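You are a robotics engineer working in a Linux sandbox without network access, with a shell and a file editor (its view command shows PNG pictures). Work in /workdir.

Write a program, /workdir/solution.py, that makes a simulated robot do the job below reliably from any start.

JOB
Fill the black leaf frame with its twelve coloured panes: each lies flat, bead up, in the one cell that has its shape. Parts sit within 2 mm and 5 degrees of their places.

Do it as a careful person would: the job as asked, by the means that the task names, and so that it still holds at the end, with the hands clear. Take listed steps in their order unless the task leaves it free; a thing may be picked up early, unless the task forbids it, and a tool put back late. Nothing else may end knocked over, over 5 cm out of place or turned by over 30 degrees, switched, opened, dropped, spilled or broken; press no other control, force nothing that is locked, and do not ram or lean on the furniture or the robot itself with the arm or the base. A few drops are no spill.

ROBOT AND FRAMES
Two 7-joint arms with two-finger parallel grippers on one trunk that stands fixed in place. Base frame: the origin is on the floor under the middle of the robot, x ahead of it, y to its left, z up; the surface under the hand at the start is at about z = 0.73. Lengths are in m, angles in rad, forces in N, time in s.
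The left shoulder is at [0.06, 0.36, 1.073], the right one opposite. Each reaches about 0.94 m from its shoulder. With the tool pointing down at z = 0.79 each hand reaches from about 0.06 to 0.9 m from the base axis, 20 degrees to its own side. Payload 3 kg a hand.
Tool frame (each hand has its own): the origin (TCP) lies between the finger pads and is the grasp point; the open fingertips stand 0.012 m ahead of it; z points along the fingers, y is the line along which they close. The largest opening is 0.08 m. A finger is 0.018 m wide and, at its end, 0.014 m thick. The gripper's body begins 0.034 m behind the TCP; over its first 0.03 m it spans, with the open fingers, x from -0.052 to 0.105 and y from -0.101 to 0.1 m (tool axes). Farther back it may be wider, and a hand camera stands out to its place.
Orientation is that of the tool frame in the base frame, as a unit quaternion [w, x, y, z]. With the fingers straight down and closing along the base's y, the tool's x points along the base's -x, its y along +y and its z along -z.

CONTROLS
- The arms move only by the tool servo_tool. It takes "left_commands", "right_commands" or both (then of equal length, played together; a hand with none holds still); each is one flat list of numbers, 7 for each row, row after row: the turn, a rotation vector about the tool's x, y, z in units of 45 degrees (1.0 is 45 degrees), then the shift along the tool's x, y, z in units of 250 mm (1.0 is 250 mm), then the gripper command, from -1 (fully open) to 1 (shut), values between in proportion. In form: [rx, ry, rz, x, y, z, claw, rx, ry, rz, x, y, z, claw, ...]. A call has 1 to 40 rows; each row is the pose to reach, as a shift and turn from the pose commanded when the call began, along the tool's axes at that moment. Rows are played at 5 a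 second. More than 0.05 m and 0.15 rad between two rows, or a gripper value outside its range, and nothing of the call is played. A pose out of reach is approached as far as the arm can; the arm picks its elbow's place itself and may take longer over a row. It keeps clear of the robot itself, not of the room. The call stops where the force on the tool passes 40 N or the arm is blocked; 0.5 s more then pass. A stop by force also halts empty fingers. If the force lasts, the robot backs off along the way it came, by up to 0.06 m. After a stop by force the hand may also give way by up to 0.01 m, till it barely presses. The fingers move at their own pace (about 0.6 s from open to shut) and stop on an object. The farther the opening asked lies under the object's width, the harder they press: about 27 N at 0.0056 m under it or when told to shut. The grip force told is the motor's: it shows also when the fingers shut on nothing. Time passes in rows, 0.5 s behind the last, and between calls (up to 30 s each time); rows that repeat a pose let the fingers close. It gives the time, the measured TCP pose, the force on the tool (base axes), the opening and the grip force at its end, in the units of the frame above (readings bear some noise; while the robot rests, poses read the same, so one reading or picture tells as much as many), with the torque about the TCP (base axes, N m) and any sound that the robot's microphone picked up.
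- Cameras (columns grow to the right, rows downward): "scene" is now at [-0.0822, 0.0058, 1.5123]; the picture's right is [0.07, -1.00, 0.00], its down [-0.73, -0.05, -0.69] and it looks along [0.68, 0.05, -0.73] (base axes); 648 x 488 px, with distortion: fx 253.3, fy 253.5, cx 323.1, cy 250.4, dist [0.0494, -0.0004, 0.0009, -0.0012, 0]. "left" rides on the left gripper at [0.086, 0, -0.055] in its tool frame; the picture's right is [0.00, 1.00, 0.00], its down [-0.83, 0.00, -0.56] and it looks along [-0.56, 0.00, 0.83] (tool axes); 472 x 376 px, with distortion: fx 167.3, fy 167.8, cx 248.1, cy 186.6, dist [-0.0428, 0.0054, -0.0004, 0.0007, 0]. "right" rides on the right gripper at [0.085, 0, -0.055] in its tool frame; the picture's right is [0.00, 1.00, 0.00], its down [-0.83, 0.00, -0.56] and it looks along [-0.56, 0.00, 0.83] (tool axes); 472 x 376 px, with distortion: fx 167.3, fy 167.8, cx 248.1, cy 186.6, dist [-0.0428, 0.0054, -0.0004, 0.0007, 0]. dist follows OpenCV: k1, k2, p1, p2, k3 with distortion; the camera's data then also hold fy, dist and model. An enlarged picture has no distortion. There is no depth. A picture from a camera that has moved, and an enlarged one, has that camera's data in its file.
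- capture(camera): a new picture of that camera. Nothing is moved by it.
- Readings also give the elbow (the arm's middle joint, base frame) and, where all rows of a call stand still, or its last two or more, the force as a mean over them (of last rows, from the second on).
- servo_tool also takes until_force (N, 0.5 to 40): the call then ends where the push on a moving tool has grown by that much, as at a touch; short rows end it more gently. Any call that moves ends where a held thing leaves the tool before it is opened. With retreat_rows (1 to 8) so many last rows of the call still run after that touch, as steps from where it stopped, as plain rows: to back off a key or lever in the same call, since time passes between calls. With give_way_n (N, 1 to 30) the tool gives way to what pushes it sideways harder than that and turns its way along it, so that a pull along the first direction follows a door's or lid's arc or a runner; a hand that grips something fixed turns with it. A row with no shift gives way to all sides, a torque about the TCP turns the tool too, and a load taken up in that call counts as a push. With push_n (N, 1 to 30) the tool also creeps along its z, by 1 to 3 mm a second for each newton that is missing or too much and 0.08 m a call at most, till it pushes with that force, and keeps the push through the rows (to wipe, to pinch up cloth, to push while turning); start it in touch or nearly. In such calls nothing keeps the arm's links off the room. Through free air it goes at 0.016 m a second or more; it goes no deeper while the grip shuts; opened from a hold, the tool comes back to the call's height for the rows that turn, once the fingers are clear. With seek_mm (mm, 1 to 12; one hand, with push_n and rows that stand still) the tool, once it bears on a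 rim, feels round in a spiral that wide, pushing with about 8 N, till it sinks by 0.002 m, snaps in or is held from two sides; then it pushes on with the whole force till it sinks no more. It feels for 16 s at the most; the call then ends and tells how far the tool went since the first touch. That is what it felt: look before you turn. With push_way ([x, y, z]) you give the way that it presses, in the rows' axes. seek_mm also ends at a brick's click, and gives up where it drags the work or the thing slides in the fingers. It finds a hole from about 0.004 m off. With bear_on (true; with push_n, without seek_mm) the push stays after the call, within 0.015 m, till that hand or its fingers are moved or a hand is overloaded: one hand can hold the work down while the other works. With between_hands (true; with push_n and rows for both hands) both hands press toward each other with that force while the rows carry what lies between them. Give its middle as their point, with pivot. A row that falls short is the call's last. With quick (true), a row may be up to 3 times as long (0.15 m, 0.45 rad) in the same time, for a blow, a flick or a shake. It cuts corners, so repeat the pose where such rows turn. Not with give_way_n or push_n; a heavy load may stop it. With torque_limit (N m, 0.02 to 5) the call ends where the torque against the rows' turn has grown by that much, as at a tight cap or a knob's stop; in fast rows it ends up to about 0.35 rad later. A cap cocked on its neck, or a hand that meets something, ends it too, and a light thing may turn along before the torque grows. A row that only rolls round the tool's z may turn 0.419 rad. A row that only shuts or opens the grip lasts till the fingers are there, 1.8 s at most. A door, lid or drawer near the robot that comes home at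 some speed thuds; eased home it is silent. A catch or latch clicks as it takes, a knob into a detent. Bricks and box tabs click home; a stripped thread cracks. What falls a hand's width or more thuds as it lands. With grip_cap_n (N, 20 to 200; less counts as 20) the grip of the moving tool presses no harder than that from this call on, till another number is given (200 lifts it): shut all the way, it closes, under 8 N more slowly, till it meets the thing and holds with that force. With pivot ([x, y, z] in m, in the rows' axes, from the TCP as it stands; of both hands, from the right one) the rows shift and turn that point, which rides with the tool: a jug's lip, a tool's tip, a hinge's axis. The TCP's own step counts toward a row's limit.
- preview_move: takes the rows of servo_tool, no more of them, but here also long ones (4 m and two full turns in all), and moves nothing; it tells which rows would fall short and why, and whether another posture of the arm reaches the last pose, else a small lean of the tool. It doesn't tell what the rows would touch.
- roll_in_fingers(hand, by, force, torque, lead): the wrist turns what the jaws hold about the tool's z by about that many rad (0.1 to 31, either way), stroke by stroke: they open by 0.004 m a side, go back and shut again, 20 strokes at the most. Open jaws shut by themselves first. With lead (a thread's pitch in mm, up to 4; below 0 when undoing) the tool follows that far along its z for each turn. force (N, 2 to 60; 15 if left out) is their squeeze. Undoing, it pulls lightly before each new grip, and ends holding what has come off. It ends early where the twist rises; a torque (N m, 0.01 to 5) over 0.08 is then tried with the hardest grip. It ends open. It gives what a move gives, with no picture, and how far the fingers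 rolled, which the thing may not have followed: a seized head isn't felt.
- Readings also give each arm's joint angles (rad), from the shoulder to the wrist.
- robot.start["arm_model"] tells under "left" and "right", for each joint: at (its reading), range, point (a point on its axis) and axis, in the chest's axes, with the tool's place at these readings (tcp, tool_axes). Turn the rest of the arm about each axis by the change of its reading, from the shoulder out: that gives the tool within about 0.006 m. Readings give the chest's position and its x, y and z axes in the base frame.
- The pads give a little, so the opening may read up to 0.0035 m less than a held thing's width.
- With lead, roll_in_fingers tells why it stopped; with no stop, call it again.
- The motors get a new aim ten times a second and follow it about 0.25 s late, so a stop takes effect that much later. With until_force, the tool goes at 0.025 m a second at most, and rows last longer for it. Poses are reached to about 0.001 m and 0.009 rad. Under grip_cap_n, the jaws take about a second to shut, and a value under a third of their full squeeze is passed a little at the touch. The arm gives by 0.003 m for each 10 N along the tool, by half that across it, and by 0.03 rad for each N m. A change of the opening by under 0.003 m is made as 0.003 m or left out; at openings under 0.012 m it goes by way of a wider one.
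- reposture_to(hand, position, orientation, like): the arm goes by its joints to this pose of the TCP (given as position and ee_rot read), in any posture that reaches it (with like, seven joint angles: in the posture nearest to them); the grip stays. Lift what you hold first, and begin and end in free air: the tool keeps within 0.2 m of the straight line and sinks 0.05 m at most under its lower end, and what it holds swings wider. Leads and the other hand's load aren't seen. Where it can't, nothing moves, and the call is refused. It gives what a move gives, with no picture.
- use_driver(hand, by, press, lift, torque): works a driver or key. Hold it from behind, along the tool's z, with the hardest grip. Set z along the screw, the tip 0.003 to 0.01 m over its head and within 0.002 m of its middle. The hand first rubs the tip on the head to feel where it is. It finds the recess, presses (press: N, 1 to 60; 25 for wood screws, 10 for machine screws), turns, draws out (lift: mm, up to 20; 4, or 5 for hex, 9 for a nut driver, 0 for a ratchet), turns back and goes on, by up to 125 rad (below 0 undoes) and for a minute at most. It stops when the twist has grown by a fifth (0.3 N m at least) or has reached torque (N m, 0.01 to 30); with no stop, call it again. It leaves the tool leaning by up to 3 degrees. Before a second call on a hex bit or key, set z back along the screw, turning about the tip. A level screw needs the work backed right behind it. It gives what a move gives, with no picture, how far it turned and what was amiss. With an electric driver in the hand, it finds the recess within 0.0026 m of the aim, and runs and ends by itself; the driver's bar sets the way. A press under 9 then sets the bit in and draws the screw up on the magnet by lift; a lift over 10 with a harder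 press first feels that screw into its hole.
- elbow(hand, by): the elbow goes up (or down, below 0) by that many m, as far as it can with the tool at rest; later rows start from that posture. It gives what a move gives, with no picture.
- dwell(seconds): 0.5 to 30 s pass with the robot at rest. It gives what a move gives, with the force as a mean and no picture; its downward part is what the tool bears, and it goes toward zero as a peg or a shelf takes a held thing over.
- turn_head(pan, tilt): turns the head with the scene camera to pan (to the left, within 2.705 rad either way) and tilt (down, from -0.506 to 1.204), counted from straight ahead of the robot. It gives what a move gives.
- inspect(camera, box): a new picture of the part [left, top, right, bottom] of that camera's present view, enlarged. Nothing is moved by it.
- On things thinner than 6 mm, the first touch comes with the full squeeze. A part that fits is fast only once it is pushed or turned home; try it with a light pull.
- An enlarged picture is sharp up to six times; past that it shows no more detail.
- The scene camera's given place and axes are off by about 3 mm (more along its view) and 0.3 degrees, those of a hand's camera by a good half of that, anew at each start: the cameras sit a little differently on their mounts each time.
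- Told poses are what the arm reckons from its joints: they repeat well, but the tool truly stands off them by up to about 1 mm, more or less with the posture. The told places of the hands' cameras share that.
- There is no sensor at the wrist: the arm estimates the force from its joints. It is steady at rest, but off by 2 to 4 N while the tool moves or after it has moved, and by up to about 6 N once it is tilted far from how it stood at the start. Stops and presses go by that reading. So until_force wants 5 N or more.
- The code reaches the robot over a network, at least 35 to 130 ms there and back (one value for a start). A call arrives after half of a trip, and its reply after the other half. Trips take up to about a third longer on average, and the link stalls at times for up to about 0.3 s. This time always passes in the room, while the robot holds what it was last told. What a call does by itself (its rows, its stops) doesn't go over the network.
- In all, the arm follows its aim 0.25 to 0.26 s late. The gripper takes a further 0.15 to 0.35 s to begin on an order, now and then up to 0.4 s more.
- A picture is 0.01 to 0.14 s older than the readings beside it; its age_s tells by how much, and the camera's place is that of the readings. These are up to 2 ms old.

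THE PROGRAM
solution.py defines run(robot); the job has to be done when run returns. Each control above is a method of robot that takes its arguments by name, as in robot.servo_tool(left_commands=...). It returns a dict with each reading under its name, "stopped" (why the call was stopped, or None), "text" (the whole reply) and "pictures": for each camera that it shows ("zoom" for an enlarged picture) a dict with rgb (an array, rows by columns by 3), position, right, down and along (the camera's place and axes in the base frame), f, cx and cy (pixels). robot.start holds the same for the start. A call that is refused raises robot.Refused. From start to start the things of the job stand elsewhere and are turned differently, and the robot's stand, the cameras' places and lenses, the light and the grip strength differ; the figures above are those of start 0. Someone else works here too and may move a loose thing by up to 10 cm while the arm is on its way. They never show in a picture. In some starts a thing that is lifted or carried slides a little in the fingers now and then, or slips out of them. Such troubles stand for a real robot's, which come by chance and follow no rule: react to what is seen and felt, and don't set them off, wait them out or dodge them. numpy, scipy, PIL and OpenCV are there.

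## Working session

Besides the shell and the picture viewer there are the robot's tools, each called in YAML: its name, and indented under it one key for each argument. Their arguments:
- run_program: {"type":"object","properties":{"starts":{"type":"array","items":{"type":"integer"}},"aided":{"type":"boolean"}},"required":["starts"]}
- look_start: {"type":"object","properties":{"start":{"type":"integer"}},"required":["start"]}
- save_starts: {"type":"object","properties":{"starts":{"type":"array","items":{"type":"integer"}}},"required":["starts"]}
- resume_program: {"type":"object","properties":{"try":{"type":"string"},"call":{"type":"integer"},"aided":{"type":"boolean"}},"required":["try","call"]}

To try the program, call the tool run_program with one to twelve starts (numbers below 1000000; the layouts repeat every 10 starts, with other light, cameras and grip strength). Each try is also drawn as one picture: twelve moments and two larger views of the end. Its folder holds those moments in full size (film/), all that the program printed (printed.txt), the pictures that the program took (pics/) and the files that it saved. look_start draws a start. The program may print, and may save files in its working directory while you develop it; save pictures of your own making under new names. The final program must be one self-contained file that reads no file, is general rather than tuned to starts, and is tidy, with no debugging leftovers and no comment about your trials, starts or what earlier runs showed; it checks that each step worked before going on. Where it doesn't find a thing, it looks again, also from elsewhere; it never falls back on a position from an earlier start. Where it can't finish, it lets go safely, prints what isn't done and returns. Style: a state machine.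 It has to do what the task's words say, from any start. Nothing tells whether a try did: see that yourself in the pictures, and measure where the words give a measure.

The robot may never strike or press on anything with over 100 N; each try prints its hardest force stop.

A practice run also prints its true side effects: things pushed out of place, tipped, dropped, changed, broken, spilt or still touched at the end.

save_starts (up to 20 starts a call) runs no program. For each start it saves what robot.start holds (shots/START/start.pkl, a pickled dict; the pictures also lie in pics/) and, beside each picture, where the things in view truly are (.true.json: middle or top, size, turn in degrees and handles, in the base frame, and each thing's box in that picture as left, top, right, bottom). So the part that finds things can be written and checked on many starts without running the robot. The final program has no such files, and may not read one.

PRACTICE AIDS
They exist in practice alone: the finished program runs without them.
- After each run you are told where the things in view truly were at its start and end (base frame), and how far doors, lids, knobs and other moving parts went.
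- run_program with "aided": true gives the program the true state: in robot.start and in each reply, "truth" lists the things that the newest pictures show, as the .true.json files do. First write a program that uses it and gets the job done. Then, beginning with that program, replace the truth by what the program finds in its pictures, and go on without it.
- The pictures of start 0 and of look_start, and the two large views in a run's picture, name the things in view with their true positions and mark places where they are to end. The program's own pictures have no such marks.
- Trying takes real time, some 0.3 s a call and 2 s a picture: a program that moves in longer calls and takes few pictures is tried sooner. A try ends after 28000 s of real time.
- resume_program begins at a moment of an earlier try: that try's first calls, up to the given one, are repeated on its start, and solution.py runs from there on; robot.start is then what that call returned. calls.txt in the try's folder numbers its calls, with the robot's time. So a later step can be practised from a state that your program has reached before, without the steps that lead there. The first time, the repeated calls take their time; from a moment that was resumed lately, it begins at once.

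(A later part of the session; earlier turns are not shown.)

```bash
cd /workdir && cat src/e_job.py
```

```text
# --------------------------------------------------------------------------------- the job
MOST_TRIES, MOST_REVIEWS = 14, 5
LINE_UP_HEIGHT = CELL_DEPTH + 2.5 * MM
ENTRY_HEIGHT = 1.6 * MM
TOUCH_FORCE = 10
MOST_LEAN = 55 * DEG
LOOKOUTS = [(0.48, 0.2), (0.74, 0.2), (0.48, -0.2), (0.74, -0.2)]
# How far a held pane's pose may be off, in the tool's axes: as it was gripped, and after sliding.
HELD = spread_of(0.3 * MM, 0.4 * MM, 0.3 * MM, 0.005, 0.006, 0.01)
SLID = spread_of(1 * MM, 0.5 * MM, 1 * MM, 0.01, 0.06, 0.03)


class Stuck(Exception):
    """The job can't go on safely."""


class Job:
    """The state machine. Each state is a method that returns the next one."""

    def __init__(self, robot):
        self.robot = robot
        self.arms = [Arm(robot, "left"), Arm(robot, "right")]
        self.arm = None             # the arm over the table; the other one is parked
        self.frame = flat_pose(WORK_MIDDLE, TABLE_Z + CELL_FLOOR, 0)
        self.is_frame_known = False
        self.scene_error = None     # what the scene camera's places lack, once known
        self.loose = {}             # poses of the panes that aren't in yet, where known
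        self.seated = set()
        self.vacated = []           # places on the table where panes have lain
        self.plan = None
        self.grip = None            # the held pane's pose in the tool's axes
        self.fallen = None          # the pane that slipped out of the fingers last
        self.tries = Counter()
        self.searches = self.wide_searches()
        self.is_reviewed = False

    def run(self):
        state = self.choose
        while state:
            try:
                state = state()
            except (self.robot.Refused, Stuck) as reason:
                print(f"Giving up: {reason}")
                state = None if state == self.finish else self.finish
        for pane in self.open_panes():
            print(f"Not done: the {pane.name} isn't in its cell.")

    # ---- what is known
    @property
    def pane(self):
        return self.plan.pane

    @property
    def table_z(self):
        return self.frame[2, 3] - CELL_FLOOR

    def seat_of(self, pane):
        return self.frame @ pane.seat

    def open_panes(self):
        return [pane for pane in PANES if pane not in self.seated]

    def missing_panes(self):
        return [pane for pane in self.open_panes() if pane not in self.loose]

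    def others(self, pane):
        """The poses of all panes but this one."""
        poses = {**self.loose, **{other: self.seat_of(other) for other in PANES if other in self.seated}}
        return {other: pose for other, pose in poses.items() if other is not pane}

    def beads_around(self, pane):
        return beads_of(self.others(pane).values())

    def stages(self, pane):
        """Poses for the pane on places that are known to be level and free."""
        border = placed(self.frame, at_height(BORDER_RIM[0], 0))[:, :2]
        outlines = [placed(pose, at_height(other.rim[0], 0))[:, :2] for other, pose in self.others(pane).items()]
        taken = np.concatenate([border, *outlines])
        free = [xy for xy in self.vacated if np.linalg.norm(taken - xy, axis=1).min() > pane.radius + 15 * MM]
        free = [xy for xy in free if any(math.dist(xy, arm.shoulder[:2]) < UPRIGHT_REACH for arm in self.arms)]
        free.sort(key=lambda xy: math.dist(xy, self.loose[pane][:2, 3]))
        return [flat_pose(xy, self.table_z, yaw * DEG) for xy in free[:4] for yaw in range(0, 360, 30)]

    def wide_searches(self):
        return [self.survey, *(partial(self.sweep, xy) for xy in LOOKOUTS), self.survey]

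    def renew_searches(self):
        """Lines up the ways to look for the next thing that goes missing, the nearest first."""
        self.searches = [partial(self.look_around, height) for height in (0.11, 0.16)] + self.wide_searches()

    # ---- looking
    def look_at(self, pane, *poses):
        points = np.r_[around(pane.centre, pane.radius + 10 * MM), around((0, 0, BEAD_TOP), 10 * MM)]
        return self.arm.look(np.concatenate([placed(pose, points) for pose in poses]))

    def look_for_frame(self, views):
        if not self.is_frame_known:
            fit = find_frame(views, self.open_panes(), self.table_z)
            self.note("find frame", fit.share, fit.count, fit.pose[:3, 3] / MM)
            if fit.share > 0.45 and fit.count > 80:
                self.frame = flat_pose(fit.pose[:2, 3], self.frame[2, 3], yaw_of(fit.pose))
                self.is_frame_known = True

    def look_under_hand(self, half_size):
        """Looks for what is missing; a pane whose shape isn't seen is supposed to be at a patch of its colour."""
        spot = np.r_[self.arm.aim[:2, 3], self.table_z + 5 * MM]
        view, _ = self.arm.look(around(spot, 1.2 * half_size))
        self.look_for_frame([view])
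        for pane in self.missing_panes():
            view.discount(pane.colour, self.others(pane))
        self.loose.update(find_panes([view], self.missing_panes(), spot - (0, 0, 5 * MM), half_size))
        for pane in self.missing_panes():
            view.discount(pane.colour, self.others(pane))
            patch = next(colour_patches(view, pane.colour, spot + (0, 0, 7 * MM), half_size), None)
            self.note("patch", patch)
            if patch is not None:
                self.loose[pane] = flat_pose(patch, patch[2], 0)

    def locate_at_cell(self, view, pane):
        beads = view.mask(np.eye(4), solids=[placed(pose, BEAD) for pose in self.others(pane).values()])
        return locate_pane_at_cell(view, pane, self.seat_of(pane), beads)

    def locate(self, view, pane, expected):
        """The fit of the pane as it was expected to lie, unless it clearly lies otherwise."""
        fit = locate_pane(view, pane, expected, 20 * MM)
        self.note("look", fit.share, fit.count, step_between(expected, fit.pose) / MM)
        if fit.share > SURE_SHARE:
            return fit
        view.discount(pane.colour, self.others(pane))
        fallen = locate_fallen_pane(view, pane, np.r_[expected[:2, 3], self.table_z])
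        self.note("fallen", fallen.share, fallen.count, fallen.pose[:3, 3] / MM, lean_of(fallen.pose) / DEG)
        is_better = fallen.share > fit.share + 0.05 and fallen.count > fit.count
        return fallen if is_better or fit.share < GOOD_SHARE else fit

    def fit_frame_in(self, view, searches):
        held = {} if self.grip is None else {self.pane: self.arm.pose @ self.grip}
        hidden = view.panes_mask({**self.loose, **held})
        hidden |= view.mask(np.eye(4), solids=[placed(self.seat_of(pane), BEAD) for pane in self.seated])
        spreads = [spread_of(search, search, 1 * MM, 0.002, 0.002, search / 0.1) for search in searches]
        return best_of([fit_frame(view, self.open_panes(), self.frame, spread, search, hidden)
                        for search, spread in zip(searches, spreads)])

    def measure_frame(self, view):
        """Measures the frame in this view, or in a wider one if this one shows too little of it."""
        searches = (1 * MM, 2.5 * MM, 7 * MM)
        fit = self.fit_frame_in(view, searches)
        if fit.share < SURE_SHARE or fit.count < 70:
            self.note("  narrow", fit.share, fit.count)
            fit = best_of([fit, self.fit_frame_in(self.arm.look(around(self.frame[:3, 3], 0.09))[0], searches)])
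        self.note("  frame", fit.share, fit.count, step_between(self.frame, fit.pose) / MM, np.sqrt(np.diag(fit.covariance))[:3] / MM)
        if fit.share > GOOD_SHARE:
            self.frame = fit.pose
        return fit.share > GOOD_SHARE

    def measure_grip(self, view, tool):
        """Measures the pane in the fingers, where it may have slid down and twisted."""
        pane, guess, axes = self.pane, tool @ self.grip, np.kron(np.eye(2), self.grip[:3, :3])
        fit = fit_pane(view, pane, guess, axes.T @ HELD @ axes, 0.8 * MM, by_colour=False)
        if fit.share < 0.75:
            starts = [nudged(guess, (0, 0, -drop * MM, 0, 0, twist)) for drop in range(0, 11, 2) for twist in (-0.06, 0, 0.06)]
            slid = best_of([fit_pane(view, pane, start, axes.T @ SLID @ axes, 2 * MM, by_colour=by_colour)
                            for start in starts for by_colour in (True, False)])
            self.note("  slid?", fit.share, slid.share)
            fit = slid if slid.share > fit.share + 0.06 else fit
        self.note("  grip", fit.share, fit.count, (np.linalg.inv(tool) @ fit.pose)[:3, 3] / MM, axes @ step_between(guess, fit.pose) / MM)
        if fit.share > GOOD_SHARE:
            self.grip = np.linalg.inv(tool) @ fit.pose
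        return fit.share > GOOD_SHARE

    def note(self, *values):
        pass

    # ---- moving
    def rise_clear(self):
        return self.arm.rise_to(self.table_z + HOVER + BEAD_TOP)

    def park(self):
        for arm in self.arms:
            if not arm.park(straight=arm is not self.arm):
                raise Stuck(f"the {arm.name} arm doesn't get out of the way")
        self.arm = None

    def use(self, arm):
        if arm is not self.arm:
            self.park()
            self.arm = arm

    def hover(self, xy, height, heading=0.0, tilt=0.0):
        return self.rise_clear() and self.arm.travel(shifted(tilted(heading, tilt), (*xy, self.table_z + height)))

    def let_go(self):
        self.arm.set_fingers(NARROW)
        self.grip = None
        if self.arm.rise_to(self.arm.aim[2, 3] + HOVER):
            self.arm.spread_fingers()

    def carrying_pose(self, pose):
        """The tool's pose with the held pane at carrying height over this pose of it."""
        lowest = placed(pose, self.pane.corners)[:, 2].min()
        return raised(pose, self.table_z + CARRY_HEIGHT - lowest) @ np.linalg.inv(self.grip)

    def goal(self, plan):
        return self.seat_of(plan.pane) if plan.stage is None else plan.stage

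    def plans(self):
        """The ways to go on, the best first. A pane that has fallen goes before the others."""
        panes = [pane for pane in self.loose if self.tries[pane] < MOST_TRIES]
        for group in ([pane for pane in panes if pane is self.fallen and self.tries[pane] < MOST_TRIES / 2], panes):
            cases = [(self.arms, pane, self.loose[pane], self.seat_of(pane), self.beads_around(pane)) for pane in group]
            plans = sorted((plan for case in cases for plan in direct_plans(*case)), key=self.rank)
            yield from [plan for plan in plans if plan.cost + self.wear(plan) < 1][:20]
            for arms, pane, pose, seat, beads in cases:
                plans += staged_plans(arms, pane, pose, seat, beads, self.stages(pane)) + drag_plans(arms, pane, pose, beads)
            yield from sorted(plans, key=self.rank)[:60]

    def wear(self, plan):
        return 0.3 * self.tries[plan.pane, plan.hold.heading]

    def rank(self, plan):
        """Cheap plans go first, those near the hand and those with a hold that hasn't been tried."""
        way = math.dist(self.loose[plan.pane][:2, 3], plan.arm.aim[:2, 3])
        return plan.cost + self.wear(plan) + 0.5 * (plan.arm is not self.arm) + 0.5 * way

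    def is_playable(self, plan):
        """Whether the arm can follow the whole plan; the other arm makes way for it first."""
        arm, poses = plan.arm, (self.loose[plan.pane], self.goal(plan))
        if self.arm not in (None, arm):
            self.park()
        start, end, over_start, over_end = (over(pose, height) @ plan.hold.pose for height in (0, HOVER) for pose in poses)
        return arm.would_reach(arm.route(arm.aim, over_start) + [start, over_start]
                               + arm.route(over_start, over_end, is_loaded=True) + [end])

    # ---- states
    def choose(self):
        """Looks for what is missing; then picks the next pane, and the arm and the hold for it."""
        if self.searches and (self.missing_panes() or not self.is_frame_known):
            return self.searches.pop(0)
        if not self.is_frame_known:
            return self.finish
        if self.arm and self.arm.is_wound_up:
            self.park()
        self.plan = next(filter(self.is_playable, self.plans()), None)
        if self.plan is None:
            return self.finish if self.is_reviewed or self.tries[self.review] >= MOST_REVIEWS else self.review
        self.use(self.plan.arm)
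        return self.approach if self.arm.is_calibrated else self.calibrate

    def survey(self):
        """Looks over the table with the scene camera."""
        self.park()
        camera = self.robot.start["pictures"]["scene"]
        (near, right), (far, left) = WORK_MIDDLE - WORK_HALF_SIZE, WORK_MIDDLE + WORK_HALF_SIZE
        boxes = [zoom_box(camera, camera_pose(camera), box_corners((near, far), strip, [TABLE_Z]))
                 for strip in ((right, WORK_MIDDLE[1] + 0.07), (WORK_MIDDLE[1] - 0.07, left))]
        views = [View(self.robot.inspect(camera="scene", box=box)["pictures"]["zoom"]) for box in boxes]
        if self.scene_error is not None:
            for view in views:
                view.pose = shifted(view.pose, self.scene_error)
        self.look_for_frame(views)
        seated = [placed(self.seat_of(pane), pane.centre) for pane in self.seated]
        self.loose.update(find_panes(views, self.open_panes(), (*WORK_MIDDLE, self.table_z), WORK_HALF_SIZE, seated))
        return self.choose

    def look_around(self, height):
        """Looks down with the hand's camera from over the place where the hand is."""
        if self.arm:
            self.arm.rise_to(self.table_z + height)
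            self.look_under_hand(0.15)
        return self.choose

    def sweep(self, xy):
        """Looks down with a hand's camera from a lookout."""
        self.use(self.arms[xy[1] < 0])
        self.hover(xy, 0.2)
        self.look_under_hand(0.24)
        return self.choose

    def calibrate(self):
        """Looks at the frame from several sides to learn how the hand's camera is mounted."""
        arm, sightings = self.arm, []
        middle = arm.bearing(self.frame) + arm.side * ROLL_MIDDLE
        for turn, tilt in ((115, 0), (0, 0), (0, 30), (-115, 0)):
            self.hover(self.frame[:2, 3], 75 * MM, middle + arm.side * turn * DEG, tilt * DEG)
            view, _ = arm.look(around(self.frame[:3, 3], 0.075))
            fit = self.fit_frame_in(view, (3 * MM, 6 * MM, 14 * MM))
            self.note("calibrate", fit.share, fit.count, fit.pose[:3, 3] / MM)
            if fit.share > GOOD_SHARE:
                sightings.append((arm.pose, view, fit))
        rough, frame = self.frame, arm.calibrate(sightings) if len(sightings) >= 3 else None
        if frame is None:
            self.is_frame_known = False
            return self.choose if self.searches else self.finish
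        self.frame = frame
        self.note("mount", step_between(np.eye(4), arm.mount) / MM, arm.camera_in_tool[:3, 3] / MM, arm.reading_error / MM, self.frame[:3, 3] / MM, arm.miss)
        if self.scene_error is None:
            self.scene_error = frame[:3, 3] - rough[:3, 3]
            self.loose = {pane: shifted(pose, self.scene_error) for pane, pose in self.loose.items()}
            self.renew_searches()
        return self.choose

    def approach(self):
        """Goes over the pane and looks at it from there."""
        arm, pane, hold, expected = self.arm, self.pane, self.plan.hold, self.loose[self.pane]
        self.tries.update([pane, (pane, hold.heading)])
        goal = over(expected, HOVER) @ hold.pose
        if abs(goal[2, 1]) > 0.15:
            arm.set_fingers(NARROW)
        if not (self.rise_clear() and arm.travel(goal)):
            return self.choose
        arm.spread_fingers()
        view, _ = self.look_at(pane, expected)
        is_at_cell = math.dist(expected[:2, 3], self.seat_of(pane)[:2, 3]) < 20 * MM and self.measure_frame(view)
        del self.loose[pane]
        fit = self.locate_at_cell(view, pane) if is_at_cell else None
        if fit and is_seated(pane, fit, self.seat_of(pane)):
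            self.seated.add(pane)
            return self.choose
        if not fit or fit.share < SURE_SHARE:
            fit = self.locate(view, pane, expected)
        if fit.share < GOOD_SHARE or lean_of(fit.pose) > MOST_LEAN:
            return self.choose
        self.loose[pane] = fit.pose
        if not self.missing_panes():
            self.renew_searches()
        before, now = (hand_cost(arm, pose @ hold.pose, self.beads_around(pane)) for pose in (expected, fit.pose))
        change = np.abs(step_between(expected, fit.pose))
        if now > before + 0.5 or change[:3].max() > 12 * MM or change[3:5].max() > 0.1:
            return self.choose
        return self.grasp if hold.is_grip else self.drag

    def drag(self):
        """Draws the pane nearer with the shut fingertips pressed lightly on its glass."""
        arm, pose = self.arm, self.loose[self.pane]
        start, shift = raised(pose, -2 * MM) @ self.plan.hold.pose, self.plan.stage[:3, 3] - pose[:3, 3]
        arm.set_fingers(0)
        rows = [raised(start, height * MM) for height in (22, 14, 8, 4, 2, 0, 0)]
        rows += [shifted(start, part * shift * (1, 1, 0)) for part in np.linspace(0, 1, 11)]
        arm.follow(arm.line(arm.aim, rows[0]) + rows[1:])
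        self.note("drag", arm.reading[arm.name + "_force"], step_between(arm.aim, arm.pose) / MM)
        self.loose[self.pane] = shifted(pose, arm.pose[:3, 3] - start[:3, 3])
        self.loose[self.pane][2, 3] = pose[2, 3]
        self.rise_clear()
        return self.choose

    def grasp(self):
        """Takes the pane by its bead."""
        arm, pose = self.arm, self.loose[self.pane]
        rows = [over(pose, height * MM) @ self.plan.hold.pose for height in (22, 14, 7, 3, 0, 0)]
        self.is_reviewed = False
        arm.set_fingers(NARROW)
        if not arm.follow(arm.line(arm.aim, rows[0]) + rows[1:], until_force=TOUCH_FORCE) or not arm.is_at(rows[-1]):
            return self.choose
        arm.set_fingers(0)
        if not arm.holds_bead:
            arm.set_fingers(NARROW)
            return self.choose
        self.grip = np.linalg.inv(arm.pose) @ pose
        self.grip[1, 3] = 0
        if abs(pose[2, 3] - self.table_z) < 1 * MM:
            self.vacated.append(pose[:2, 3])
        return self.carry

    def carry(self):
        """Lifts the pane over the other beads and brings it over its cell or over the stage."""
        arm = self.arm
        arrived = (arm.rise_to(self.carrying_pose(arm.pose @ self.grip)[2, 3]) and arm.holds_bead
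                   and arm.travel(self.carrying_pose(self.goal(self.plan))))
        if not arm.holds_bead:
            return self.recover
        if self.plan.stage is not None:
            return self.set_down
        return self.align if arrived else self.put_back

    def put_back(self):
        """Gives up this hold: the pane goes back to where it was taken from."""
        self.plan = self.plan._replace(stage=self.loose[self.pane])
        return self.carry

    def set_down(self):
        """Lays the pane on the stage."""
        arm = self.arm
        self.measure_grip(*self.look_at(self.pane, arm.pose @ self.grip))
        rows = [raised(self.plan.stage, height * MM) @ np.linalg.inv(self.grip) for height in (20, 12, 6, 3, 0, 0)]
        arm.follow(arm.line(arm.aim, rows[0]) + rows[1:], until_force=TOUCH_FORCE)
        if not arm.holds_bead:
            return self.recover
        self.loose[self.pane] = arm.pose @ self.grip
        self.let_go()
        return self.choose

    def recover(self):
        """The pane has slipped out of the fingers and has to be looked for."""
        self.fallen = self.pane
        del self.loose[self.pane]
        self.let_go()
        self.renew_searches()
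        return self.choose

    def align(self):
        """Lines the pane up just over its cell, by pictures that show both."""
        arm, pane = self.arm, self.pane
        for attempt in range(8):
            view, tool = self.look_at(pane, arm.pose @ self.grip, self.seat_of(pane))
            if not self.measure_grip(view, tool):
                return self.put_back
            self.is_frame_known = self.measure_frame(view)
            seat, in_hand = self.seat_of(pane), np.linalg.inv(self.grip)
            if not self.is_frame_known or hand_cost(arm, seat @ in_hand, self.beads_around(pane)) == math.inf:
                return self.put_back
            error = misfit(pane, tool @ self.grip, seat)
            self.note("align", error / MM, step_between(seat, tool @ self.grip) / MM)
            if attempt > 0 and error < (0.35 + 0.04 * attempt) * MM:
                break
            # The arm ignores very small steps, so each correction goes by way of a lift and a twist.
            goal = raised(seat, LINE_UP_HEIGHT) @ in_hand
            swing = raised(seat, LINE_UP_HEIGHT + 12 * MM) @ make_pose(turn=(0, 0, 0.05)) @ in_hand
            arm.follow(arm.line(arm.aim, swing) + [swing, raised(goal, 6 * MM), raised(goal, 3 * MM), goal, goal])
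            if not arm.holds_bead:
                return self.recover
        return self.insert

    def insert(self):
        """Lowers the pane into its cell; if it bears on a lead, it is lifted and lined up anew."""
        arm = self.arm
        start, way = arm.aim, LINE_UP_HEIGHT - ENTRY_HEIGHT
        is_free = arm.follow([raised(start, -part * way) for part in (0.5, 1, 1, 1)])
        lag = arm.pose[2, 3] - arm.aim[2, 3]
        self.note("insert", lag / MM, arm.reading[arm.name + "_force"])
        if not arm.holds_bead:
            return self.recover
        if lag > 1.1 * MM or not is_free:
            self.tries[self.pane] += 1
            arm.rise_to(start[2, 3] + 10 * MM)
            if not arm.holds_bead:
                return self.recover
            return self.align if self.tries[self.pane] % 3 else self.put_back
        arm.follow([raised(arm.aim, -ENTRY_HEIGHT)] * 2)
        self.note("floor", (arm.pose[2, 3] - arm.aim[2, 3]) / MM, arm.reading[arm.name + "_force"])
        self.let_go()
        del self.loose[self.pane]
        self.seated.add(self.pane)
        return self.check

    def check(self):
        """Looks whether the pane lies in its cell."""
        view, _ = self.look_at(self.pane, self.seat_of(self.pane))
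        self.measure_frame(view)
        self.verify(view, self.pane)
        return self.choose

    def verify(self, view, pane):
        if not is_seated(pane, self.locate_at_cell(view, pane), self.seat_of(pane)):
            self.seated.remove(pane)
            self.loose[pane], self.fallen = self.seat_of(pane), pane

    def review(self):
        """Looks at each pane in the frame once more; those that are left over are searched for anew."""
        self.tries[self.review] += 1
        self.loose, self.searches = {}, self.wide_searches()
        if self.seated:
            self.use(self.arm or next(arm for arm in self.arms if arm.is_calibrated))
            self.hover(self.frame[:2, 3] + (0.03, 0), 0.09)
            self.is_frame_known = self.measure_frame(self.arm.look(around(self.frame[:3, 3], 0.09))[0])
        for pane in [pane for pane in PANES if pane in self.seated and self.is_frame_known]:
            self.verify(self.look_at(pane, self.seat_of(pane))[0], pane)
        self.is_reviewed = self.is_frame_known
        return self.choose

    def finish(self):
        """Lays down what is still held and moves the hands clear."""
        if self.grip is not None:
            lowest = placed(self.arm.pose @ self.grip, self.pane.corners)[:, 2].min()
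            self.arm.travel(raised(self.arm.aim, self.table_z - lowest), straight=True, until_force=TOUCH_FORCE)
            self.let_go()
        self.park()


def run(robot):
    Job(robot).run()
```

```bash
cd /workdir && cat src/b_vision.py
```

```text
# ---------------------------------------------------------------------------------- vision
Fit = namedtuple("Fit", "pose share count covariance")
FREE = 1.0
GOOD_SHARE, SURE_SHARE = 0.65, 0.85


def camera_pose(picture):
    pose = make_pose(picture["position"])
    axes = np.array([picture["right"], picture["down"], picture["along"]]).T
    pose[:3, :3] = Rotation.from_matrix(axes).as_matrix()
    return pose


def sample(image, pixels):
    pixels = pixels.astype(np.float32)
    return cv2.remap(image, pixels[..., 0], pixels[..., 1], cv2.INTER_LINEAR,
                     borderMode=cv2.BORDER_REPLICATE)


class View:
    """An enlarged picture, the camera's pose, and what is known to stand in the way."""

    def __init__(self, picture, mount=np.eye(4)):
        self.told = camera_pose(picture)
        self.pose = self.told @ mount
        self.f, self.centre = picture["f"], np.array([picture["cx"], picture["cy"]])
        rgb = cv2.GaussianBlur(picture["rgb"].astype(np.float32), (0, 0), 0.8)
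        self.rgb = rgb * self._white_balance(rgb)
        self.grey = self.rgb.mean(2)
        self.hidden = np.ones(self.grey.shape, np.uint8)
        self.hidden[4:-4, 4:-4] = 0
        self._tints = {}

    @staticmethod
    def _white_balance(rgb):
        pixels = rgb[::4, ::4]
        high, low = pixels.max(2), pixels.min(2)
        plain = (high - low < 0.2 * high) & (low > 60) & (high < 240)
        if plain.mean() < 0.03:
            return np.float32(1)
        grey = np.median(pixels[plain], axis=0)
        return grey.mean() / grey

    @property
    def eye(self):
        return self.pose[:3, 3]

    def project(self, points):
        seen = (np.asarray(points) - self.eye) @ self.pose[:3, :3]
        return self.centre + self.f * seen[..., :2] / np.maximum(seen[..., 2:], 0.002)

    def pixels_per_metre(self, point):
        return self.f / max(0.02, (point - self.eye) @ self.pose[:3, 2])

    def mask(self, pose, faces=(), solids=()):
        """The pixels covered by flat faces and convex solids that stand at the pose."""
        mask = np.zeros_like(self.hidden)
        shapes = [self.project(placed(pose, face)) for face in faces]
        shapes += [cv2.convexHull(np.float32(self.project(placed(pose, solid)))) for solid in solids]
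        for shape in shapes:
            cv2.fillPoly(mask, [np.int32(np.clip(shape, -2e4, 2e4) * 16)], 1, shift=4)
        return mask

    def panes_mask(self, poses):
        mask = np.zeros_like(self.hidden)
        for pane, pose in poses.items():
            mask |= self.mask(pose, pane.faces, [BEAD])
        return mask

    def tint(self, colour):
        """How strongly each pixel has the colour, from 0 to 1, whatever the light on it."""
        if colour not in self._tints:
            hue, saturation, value = cv2.split(cv2.cvtColor(self.rgb, cv2.COLOR_RGB2HSV))
            middle, width = HUES[colour]
            off = (hue - middle + 180) % 360 - 180
            strength = np.clip(saturation * value / (value + 15) - 0.08, 0, 0.55) / 0.55
            self._tints[colour] = np.float32(strength * np.exp(-np.square(np.square(off / width))))
        return self._tints[colour]

    def discount(self, colour, poses):
        """Takes the panes at these known poses out of the colour's tint."""
        alike = {pane: pose for pane, pose in poses.items() if abs(HUES[pane.colour][0] - HUES[colour][0]) < 10}
        margin = 1 + 2 * int(2 * MM * self.f / (self.eye[2] - TABLE_Z))
        self.tint(colour)[cv2.dilate(self.panes_mask(alike), np.ones((margin, margin))) > 0] = 0

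    def from_above(self, image, middle, half_size, pixel):
        """The image laid onto the level plane through the middle: columns along x, rows along y."""
        xs, ys = (middle[i] + pixel * np.arange(-n, n + 1)
                  for i, n in enumerate(np.int32(np.round(np.broadcast_to(half_size, 2) / pixel))))
        grid = np.stack([*np.meshgrid(xs, ys), np.full((len(ys), len(xs)), middle[2])], -1)
        return sample(image * (self.hidden == 0), self.project(grid)), grid


def edge_pixels(view, pose, points, directions):
    """Where edge points are seen, and the edges' normals there, towards their left side."""
    pixels = view.project(placed(pose, points))
    onward = view.project(placed(pose, points + 0.1 * MM * directions)) - pixels
    return pixels, -left_of(unit(onward))


def covers(mask, pixels):
    columns = np.clip(np.round(pixels[:, 0]), 0, mask.shape[1] - 1).astype(int)
    rows = np.clip(np.round(pixels[:, 1]), 0, mask.shape[0] - 1).astype(int)
    return mask[rows, columns] > 0


def visible_edges(edges, eye):
    """The edges that face the eye, and which of them are outlines, with the solid on their left."""
    points, directions, above, below = edges
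    sight = unit(eye - points)
    above, below = (above * sight).sum(1), (below * sight).sum(1)
    seen = (np.maximum(above, below) > 0.17) & ~((np.minimum(above, below) > 0.02) & (np.minimum(above, below) < 0.17))
    directions = directions * np.where(above > 0.02, 1, -1)[:, None]
    return points[seen], directions[seen], (np.minimum(above, below) <= 0.02)[seen]


def pane_edges(pane, lowest, view, pose):
    """The pane's edges as the camera sees them; its sides show from the lowest height up."""
    eye = placed(np.linalg.inv(pose), view.eye)
    plate, bead = visible_edges(pane.edges, eye), visible_edges(BEAD_EDGES, eye)
    points, directions, outline = (np.concatenate(part) for part in zip(plate, bead))
    points[:, 2] = np.maximum(points[:, 2], lowest)
    on_bead = np.arange(len(points)) >= len(plate[0])
    pixels, normals = edge_pixels(view, pose, points, directions)
    bead_mask = view.mask(pose, solids=[BEAD])
    body_mask = view.mask(pose, prism_faces(pane.outline, lowest, THICKNESS))
    outside = pixels - 2.5 * normals
    outline &= ~covers(body_mask | bead_mask, outside)
    seen = on_bead | (outline | (points[:, 2] == THICKNESS)) & ~covers(bead_mask, pixels)
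    return points[seen], directions[seen], outline[seen]


def frame_edges(open_panes, view, pose):
    """The black frame's edges against the floors of the open cells and against the mat."""
    eye = placed(np.linalg.inv(pose), view.eye)
    points, directions = (np.concatenate(part) for part in zip(BORDER_RIM, *(pane.cell_rim for pane in open_panes)))
    on_border = np.arange(len(points)) < len(BORDER_RIM[0])
    facing = ((eye[:2] - points) * left_of(directions)).sum(1) > 0
    points, directions = at_height(points, np.where(facing, 0, CELL_DEPTH)), at_height(directions, 0)
    pixels, normals = edge_pixels(view, pose, points, directions)
    floor, opening = (view.mask(pose, [at_height(pane.cell, z) for pane in open_panes]) for z in (0, CELL_DEPTH))
    bright = pixels + 2.5 * normals
    seen = np.where(on_border, ~facing & ~covers(view.mask(pose, BORDER_FACES), bright), covers(floor & opening, bright))
    return points[seen], directions[seen], np.ones(seen.sum(), bool)


def find_steps(image, pixels, normals, window):
    """How far along each normal the image steps most steeply, and whether it steps at all.

    In a grey image only a rise counts, in a coloured one any change."""
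    offsets = np.arange(-window - 1.5, window + 1.51, 0.5)
    profiles = sample(image, pixels[:, None] + offsets[:, None] * normals[:, None])
    slopes = (profiles[:, 4:] - profiles[:, :-4]) / 2
    if slopes.ndim == 3:
        slopes = np.linalg.norm(slopes, axis=2) / 2
    offsets = offsets[2:-2]
    peaks = (slopes[:, 1:-1] >= slopes[:, :-2]) & (slopes[:, 1:-1] > slopes[:, 2:])
    merit = peaks * slopes[:, 1:-1] * (1 - 0.5 * (offsets[1:-1] / (window + 1)) ** 2)
    rows, best = np.arange(len(pixels)), merit.argmax(1) + 1
    before, peak, after = (slopes[rows, best + i] for i in (-1, 0, 1))
    fraction = 0.5 * (before - after) / np.minimum(before - 2 * peak + after, -1e-6)
    return offsets[best] + 0.5 * np.clip(fraction, -1, 1), merit.max(1) > 1.3


def fit_edges(view, outline_image, edges, guess, spread, search, hidden=0):
    """Moves the guessed pose until the model's edges lie on those of the picture.

    Wide first rounds, which look as far as the search says, go by the thing's outline in an
    image in which it is bright; narrow last ones by all its edges. The spread is the guess's
    covariance. The share of the edges' points that agree in the end rates the fit."""
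    hidden = cv2.dilate(view.hidden | hidden, np.ones((5, 5)))
    prior = np.linalg.inv(spread)
    widest = search * view.pixels_per_metre(guess[:3, 3])
    wide = [window for window in widest * 0.62 ** np.array([0, 0, 1, 2, 3, 4, 5]) if window > 2.5]
    pose = guess
    for index, window in enumerate(wide + [3.0, 2.0, 2.0]):
        points, directions, outline = edges(view, pose)
        pixels, normals = edge_pixels(view, pose, points, directions)
        by_outline = index < len(wide) and outline_image is not None
        seen = ~covers(hidden, pixels) & (outline | (not by_outline))
        if seen.sum() < 20:
            return Fit(guess, 0.0, 0, spread)
        points, pixels, normals = points[seen], pixels[seen], normals[seen]
        offsets, found = find_steps(outline_image if by_outline else view.rgb, pixels, normals, window)
        goals = (pixels * normals).sum(1) + offsets
        noise = 0.12 * window * math.sqrt(len(points) / 25)
        for _ in range(3):
            camera = np.linalg.inv(view.pose) @ pose
            rays = placed(camera, points)
            misses = goals - (view.project(placed(pose, points)) * normals).sum(1)
            pull = np.c_[normals, -(normals * rays[:, :2]).sum(1) / rays[:, 2]] * view.f / rays[:, 2:]
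            pull = pull @ camera[:3, :3]
            slopes = np.c_[pull, np.cross(points, pull)]
            weights = found / (1 + (misses / (0.3 * window)) ** 2) ** 1.5 / noise ** 2
            information = slopes.T @ (slopes * weights[:, None]) + prior
            gradient = slopes.T @ (weights * misses) - prior @ step_between(guess, pose)
            pose = nudged(pose, np.linalg.solve(information, gradient))
    agreement = found * np.clip(1.4 - np.abs(misses), 0, 1)
    return Fit(pose, float(agreement.mean()), int(agreement.sum()), np.linalg.inv(information))


def fit_pane(view, pane, guess, spread, search, hidden=0, lowest=0.0, by_colour=True):
    image = 100 * view.tint(pane.colour) if by_colour else None
    return fit_edges(view, image, partial(pane_edges, pane, lowest), guess, spread, search, hidden)


def best_of(fits):
    return max(fits, key=lambda fit: fit.share * min(1.0, fit.count / 60))


def improved(view, pane, fit, spread, doubt, restarts):
    """The best fit from starts scattered round this one by the doubt, a covariance."""
    random = np.random.default_rng(0)
    for _ in range(restarts):
        if fit.share > SURE_SHARE:
            break
        start = nudged(fit.pose, random.multivariate_normal(np.zeros(6), doubt))
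        fit = best_of([fit, fit_pane(view, pane, start, spread, 1.5 * MM, by_colour=False)])
    return fit


def fit_frame(view, open_panes, guess, spread, search, hidden=0):
    return fit_edges(view, view.grey, partial(frame_edges, open_panes), guess, spread, search, hidden)


def spread_of(*deviations):
    """The covariance of a pose from its deviations along and about its axes."""
    return np.diag(np.square(deviations))


def lying(height_spread, lean_spread=0.001):
    """The spread of a thing that lies anywhere on a level surface."""
    return spread_of(FREE, FREE, height_spread, lean_spread, lean_spread, FREE)


def best_match(image, shape, field):
    """Where the image correlates best with the shape, within the shape's field."""
    weights = np.float32(field / field.sum())
    kernel = weights * (shape - (weights * shape).sum())
    mean, square, product = (cv2.matchTemplate(picture, np.float32(window), cv2.TM_CCORR)
                             for picture, window in ((image, weights), (image * image, weights), (image, kernel)))
    variance = np.maximum(square - mean * mean, 0) + 0.002
    scores = product / np.sqrt(variance * (kernel * shape).sum())
    _, score, _, (column, row) = cv2.minMaxLoc(scores)
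    return score, row + shape.shape[0] // 2, column + shape.shape[1] // 2


def match_pane(view, pane, spot, distance, turns, pixel):
    """Scores and poses of the pane, best first, with its bead within the distance of the spot."""
    half = int((max(pane.radius, 35 * MM) + 14 * MM) / pixel)
    image, grid = view.from_above(view.tint(pane.colour), spot, half * pixel + distance, pixel)
    eye, margin = view.eye - spot, np.ones((2 * int(4 * MM / pixel) + 1,) * 2)
    matches = []
    for turn in turns:
        shadows = [eye[:2] + (points[:, :2] - eye[:2]) * eye[2] / (eye[2] - points[:, 2:])
                   for points in (placed(turn, face) for face in pane.faces + [BEAD])]
        shadows[-1] = cv2.convexHull(np.float32(shadows[-1]))
        fine = np.zeros((3 * (2 * half + 1),) * 2, np.uint8)
        for shadow in shadows:
            cv2.fillPoly(fine, [np.int32(16 * (3 * (shadow / pixel + half) + 1))], 255, shift=4)
        shape = cv2.resize(fine, None, fx=1 / 3, fy=1 / 3, interpolation=cv2.INTER_AREA) / np.float32(255)
        score, row, column = best_match(image, shape, cv2.dilate(shape, margin) > 0.3)
        matches.append((score, shifted(turn, grid[row, column])))
    return sorted(matches, key=lambda match: -match[0])


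def spun(pose, angles):
    """The pose's orientation, turned about its own z by each of the angles in degrees."""
    return [shifted(pose, -pose[:3, 3]) @ make_pose(turn=(0, 0, angle * DEG)) for angle in angles]


def locate_pane(view, pane, expected, distance):
    """The best fit of a pane that lies about as expected."""
    angles = range(0, 360, 7) if pane.is_round else range(-12, 13, 4)
    matches = match_pane(view, pane, expected[:3, 3], distance, spun(expected, angles), 1 * MM)
    spread = lying(2 * MM, 0.02)
    fit = best_of([fit_pane(view, pane, pose, spread, 2.5 * MM, by_colour=by_colour)
                   for _, pose in matches[:None if pane.is_round else 2] for by_colour in (True, False)])
    return improved(view, pane, fit, spread, spread_of(1.5 * MM, 1.5 * MM, 1.5 * MM, 0.01, 0.01, 0.02), 25)


def locate_fallen_pane(view, pane, spot):
    """The best fit of a pane near the spot on the table that may lean on other things."""
    leans = [make_pose(turn=lean * DEG * np.array([math.cos(way), math.sin(way), 0]))
             for lean, count in ((0, 1), (17, 6), (34, 12)) for way in np.arange(count) * 2 * math.pi / count]
    turns = [turn for lean in leans for turn in spun(lean, range(0, 360, 12))]
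    matches = [match for height in (5 * MM, 15 * MM)
               for match in match_pane(view, pane, spot + (0, 0, height), 35 * MM, turns, 2 * MM)[:15]]
    spread = lying(8 * MM, 0.3)
    fit = best_of([fit_pane(view, pane, pose, spread, 3 * MM, by_colour=by_colour)
                   for _, pose in matches for by_colour in (True, False)])
    return improved(view, pane, fit, spread, spread_of(2 * MM, 2 * MM, 3 * MM, 0.1, 0.1, 0.05), 80)


def locate_pane_at_cell(view, pane, seat, hidden):
    """The best fit of the top of a pane that lies in its cell, or there with one side on a lead."""
    starts = [seat]
    for x, y, _ in around((0, 0, 0), 1):
        reach = pane.outline @ (x, y)
        lean = CELL_DEPTH / np.ptp(reach)
        starts.append(nudged(seat, (1.2 * MM * x, 1.2 * MM * y, -reach.min() * lean, lean * y, -lean * x, 0)))
    spread = spread_of(1 * MM, 1 * MM, 0.6 * MM, 0.02, 0.02, 0.02)
    return best_of([fit_pane(view, pane, start, spread, 1.5 * MM, hidden, THICKNESS, by_colour)
                    for start in starts for by_colour in (True, False)])


def is_seated(pane, fit, seat):
    """Whether the fit shows the pane level and in its place."""
    outline = at_height(pane.outline, 0)
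    offsets = placed(np.linalg.inv(seat) @ fit.pose, outline) - outline
    NOTE("seated", PANES.index(pane), fit.share, fit.count, np.linalg.norm(offsets, axis=1).max() / MM, np.ptp(offsets[:, 2]) / MM)
    return fit.share > 0.8 and np.ptp(offsets[:, 2]) < 1.6 * MM and np.linalg.norm(offsets, axis=1).max() < 2.5 * MM


def colour_patches(view, colour, middle, half_size):
    """Where patches of the colour lie around the middle, the strongest first."""
    tint, grid = view.from_above(view.tint(colour), middle, half_size, 2 * MM)
    blobs = cv2.GaussianBlur(tint, (0, 0), 4) - cv2.GaussianBlur(tint, (0, 0), 15)
    for _ in range(8):
        _, strength, _, (column, row) = cv2.minMaxLoc(blobs)
        if strength > 0.15:
            cv2.circle(blobs, (column, row), 20, 0, -1)
            yield grid[row, column]


def find_panes(views, panes, middle, half_size, taken=()):
    """The rough poses of those panes that the views show lying flat around the middle."""
    turns = spun(np.eye(4), range(0, 360, 10))
    candidates = [(*match_pane(view, pane, patch, 36 * MM, turns, 2 * MM)[0], pane)
                  for view in views for pane in panes for patch in colour_patches(view, pane.colour, middle, half_size)]
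    found, taken = {}, list(taken)
    for score, pose, pane in sorted(candidates, key=lambda candidate: -candidate[0]):
        centre = placed(pose, pane.centre)
        if score > 0.7 and pane not in found and all(math.dist(centre[:2], t[:2]) > 20 * MM for t in taken):
            found[pane] = pose
            taken.append(centre)
    return found


def find_frame(views, open_panes, table_z):
    """The best fit of the frame anywhere on the table, turned in any way."""
    pixel, half, z = 2 * MM, 78, table_z + CELL_FLOOR
    fits = []
    for view in views:
        light, grid = view.from_above(view.rgb.max(2), (*WORK_MIDDLE, z + CELL_DEPTH),
                                      WORK_HALF_SIZE + 0.1, pixel / 2)
        around = cv2.morphologyEx(light, cv2.MORPH_CLOSE, np.ones((13, 13)))
        leads = cv2.GaussianBlur((around - light) / (around + 20), (0, 0), 1.2)[::2, ::2]
        matches = []
        for yaw in np.arange(0, 360, 4) * DEG:
            nodes = placed(make_pose(turn=(0, 0, yaw)), at_height(NODES, 0))[:, :2] / pixel + half
            shape = np.zeros((2 * half + 1,) * 2, np.uint8)
            cv2.polylines(shape, [np.int32(16 * nodes[entry[2]]) for entry in PANE_LIST], True, 1, 2, shift=4)
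            score, row, column = best_match(leads, shape, cv2.dilate(shape, np.ones((11, 11))))
            matches.append((score, flat_pose(grid[2 * row, 2 * column], z, yaw)))
        guess = max(matches, key=lambda match: match[0])[1]
        fits.append(fit_frame(view, open_panes, guess, lying(1 * MM), 4 * MM))
    return max(fits, key=lambda fit: fit.count)
```

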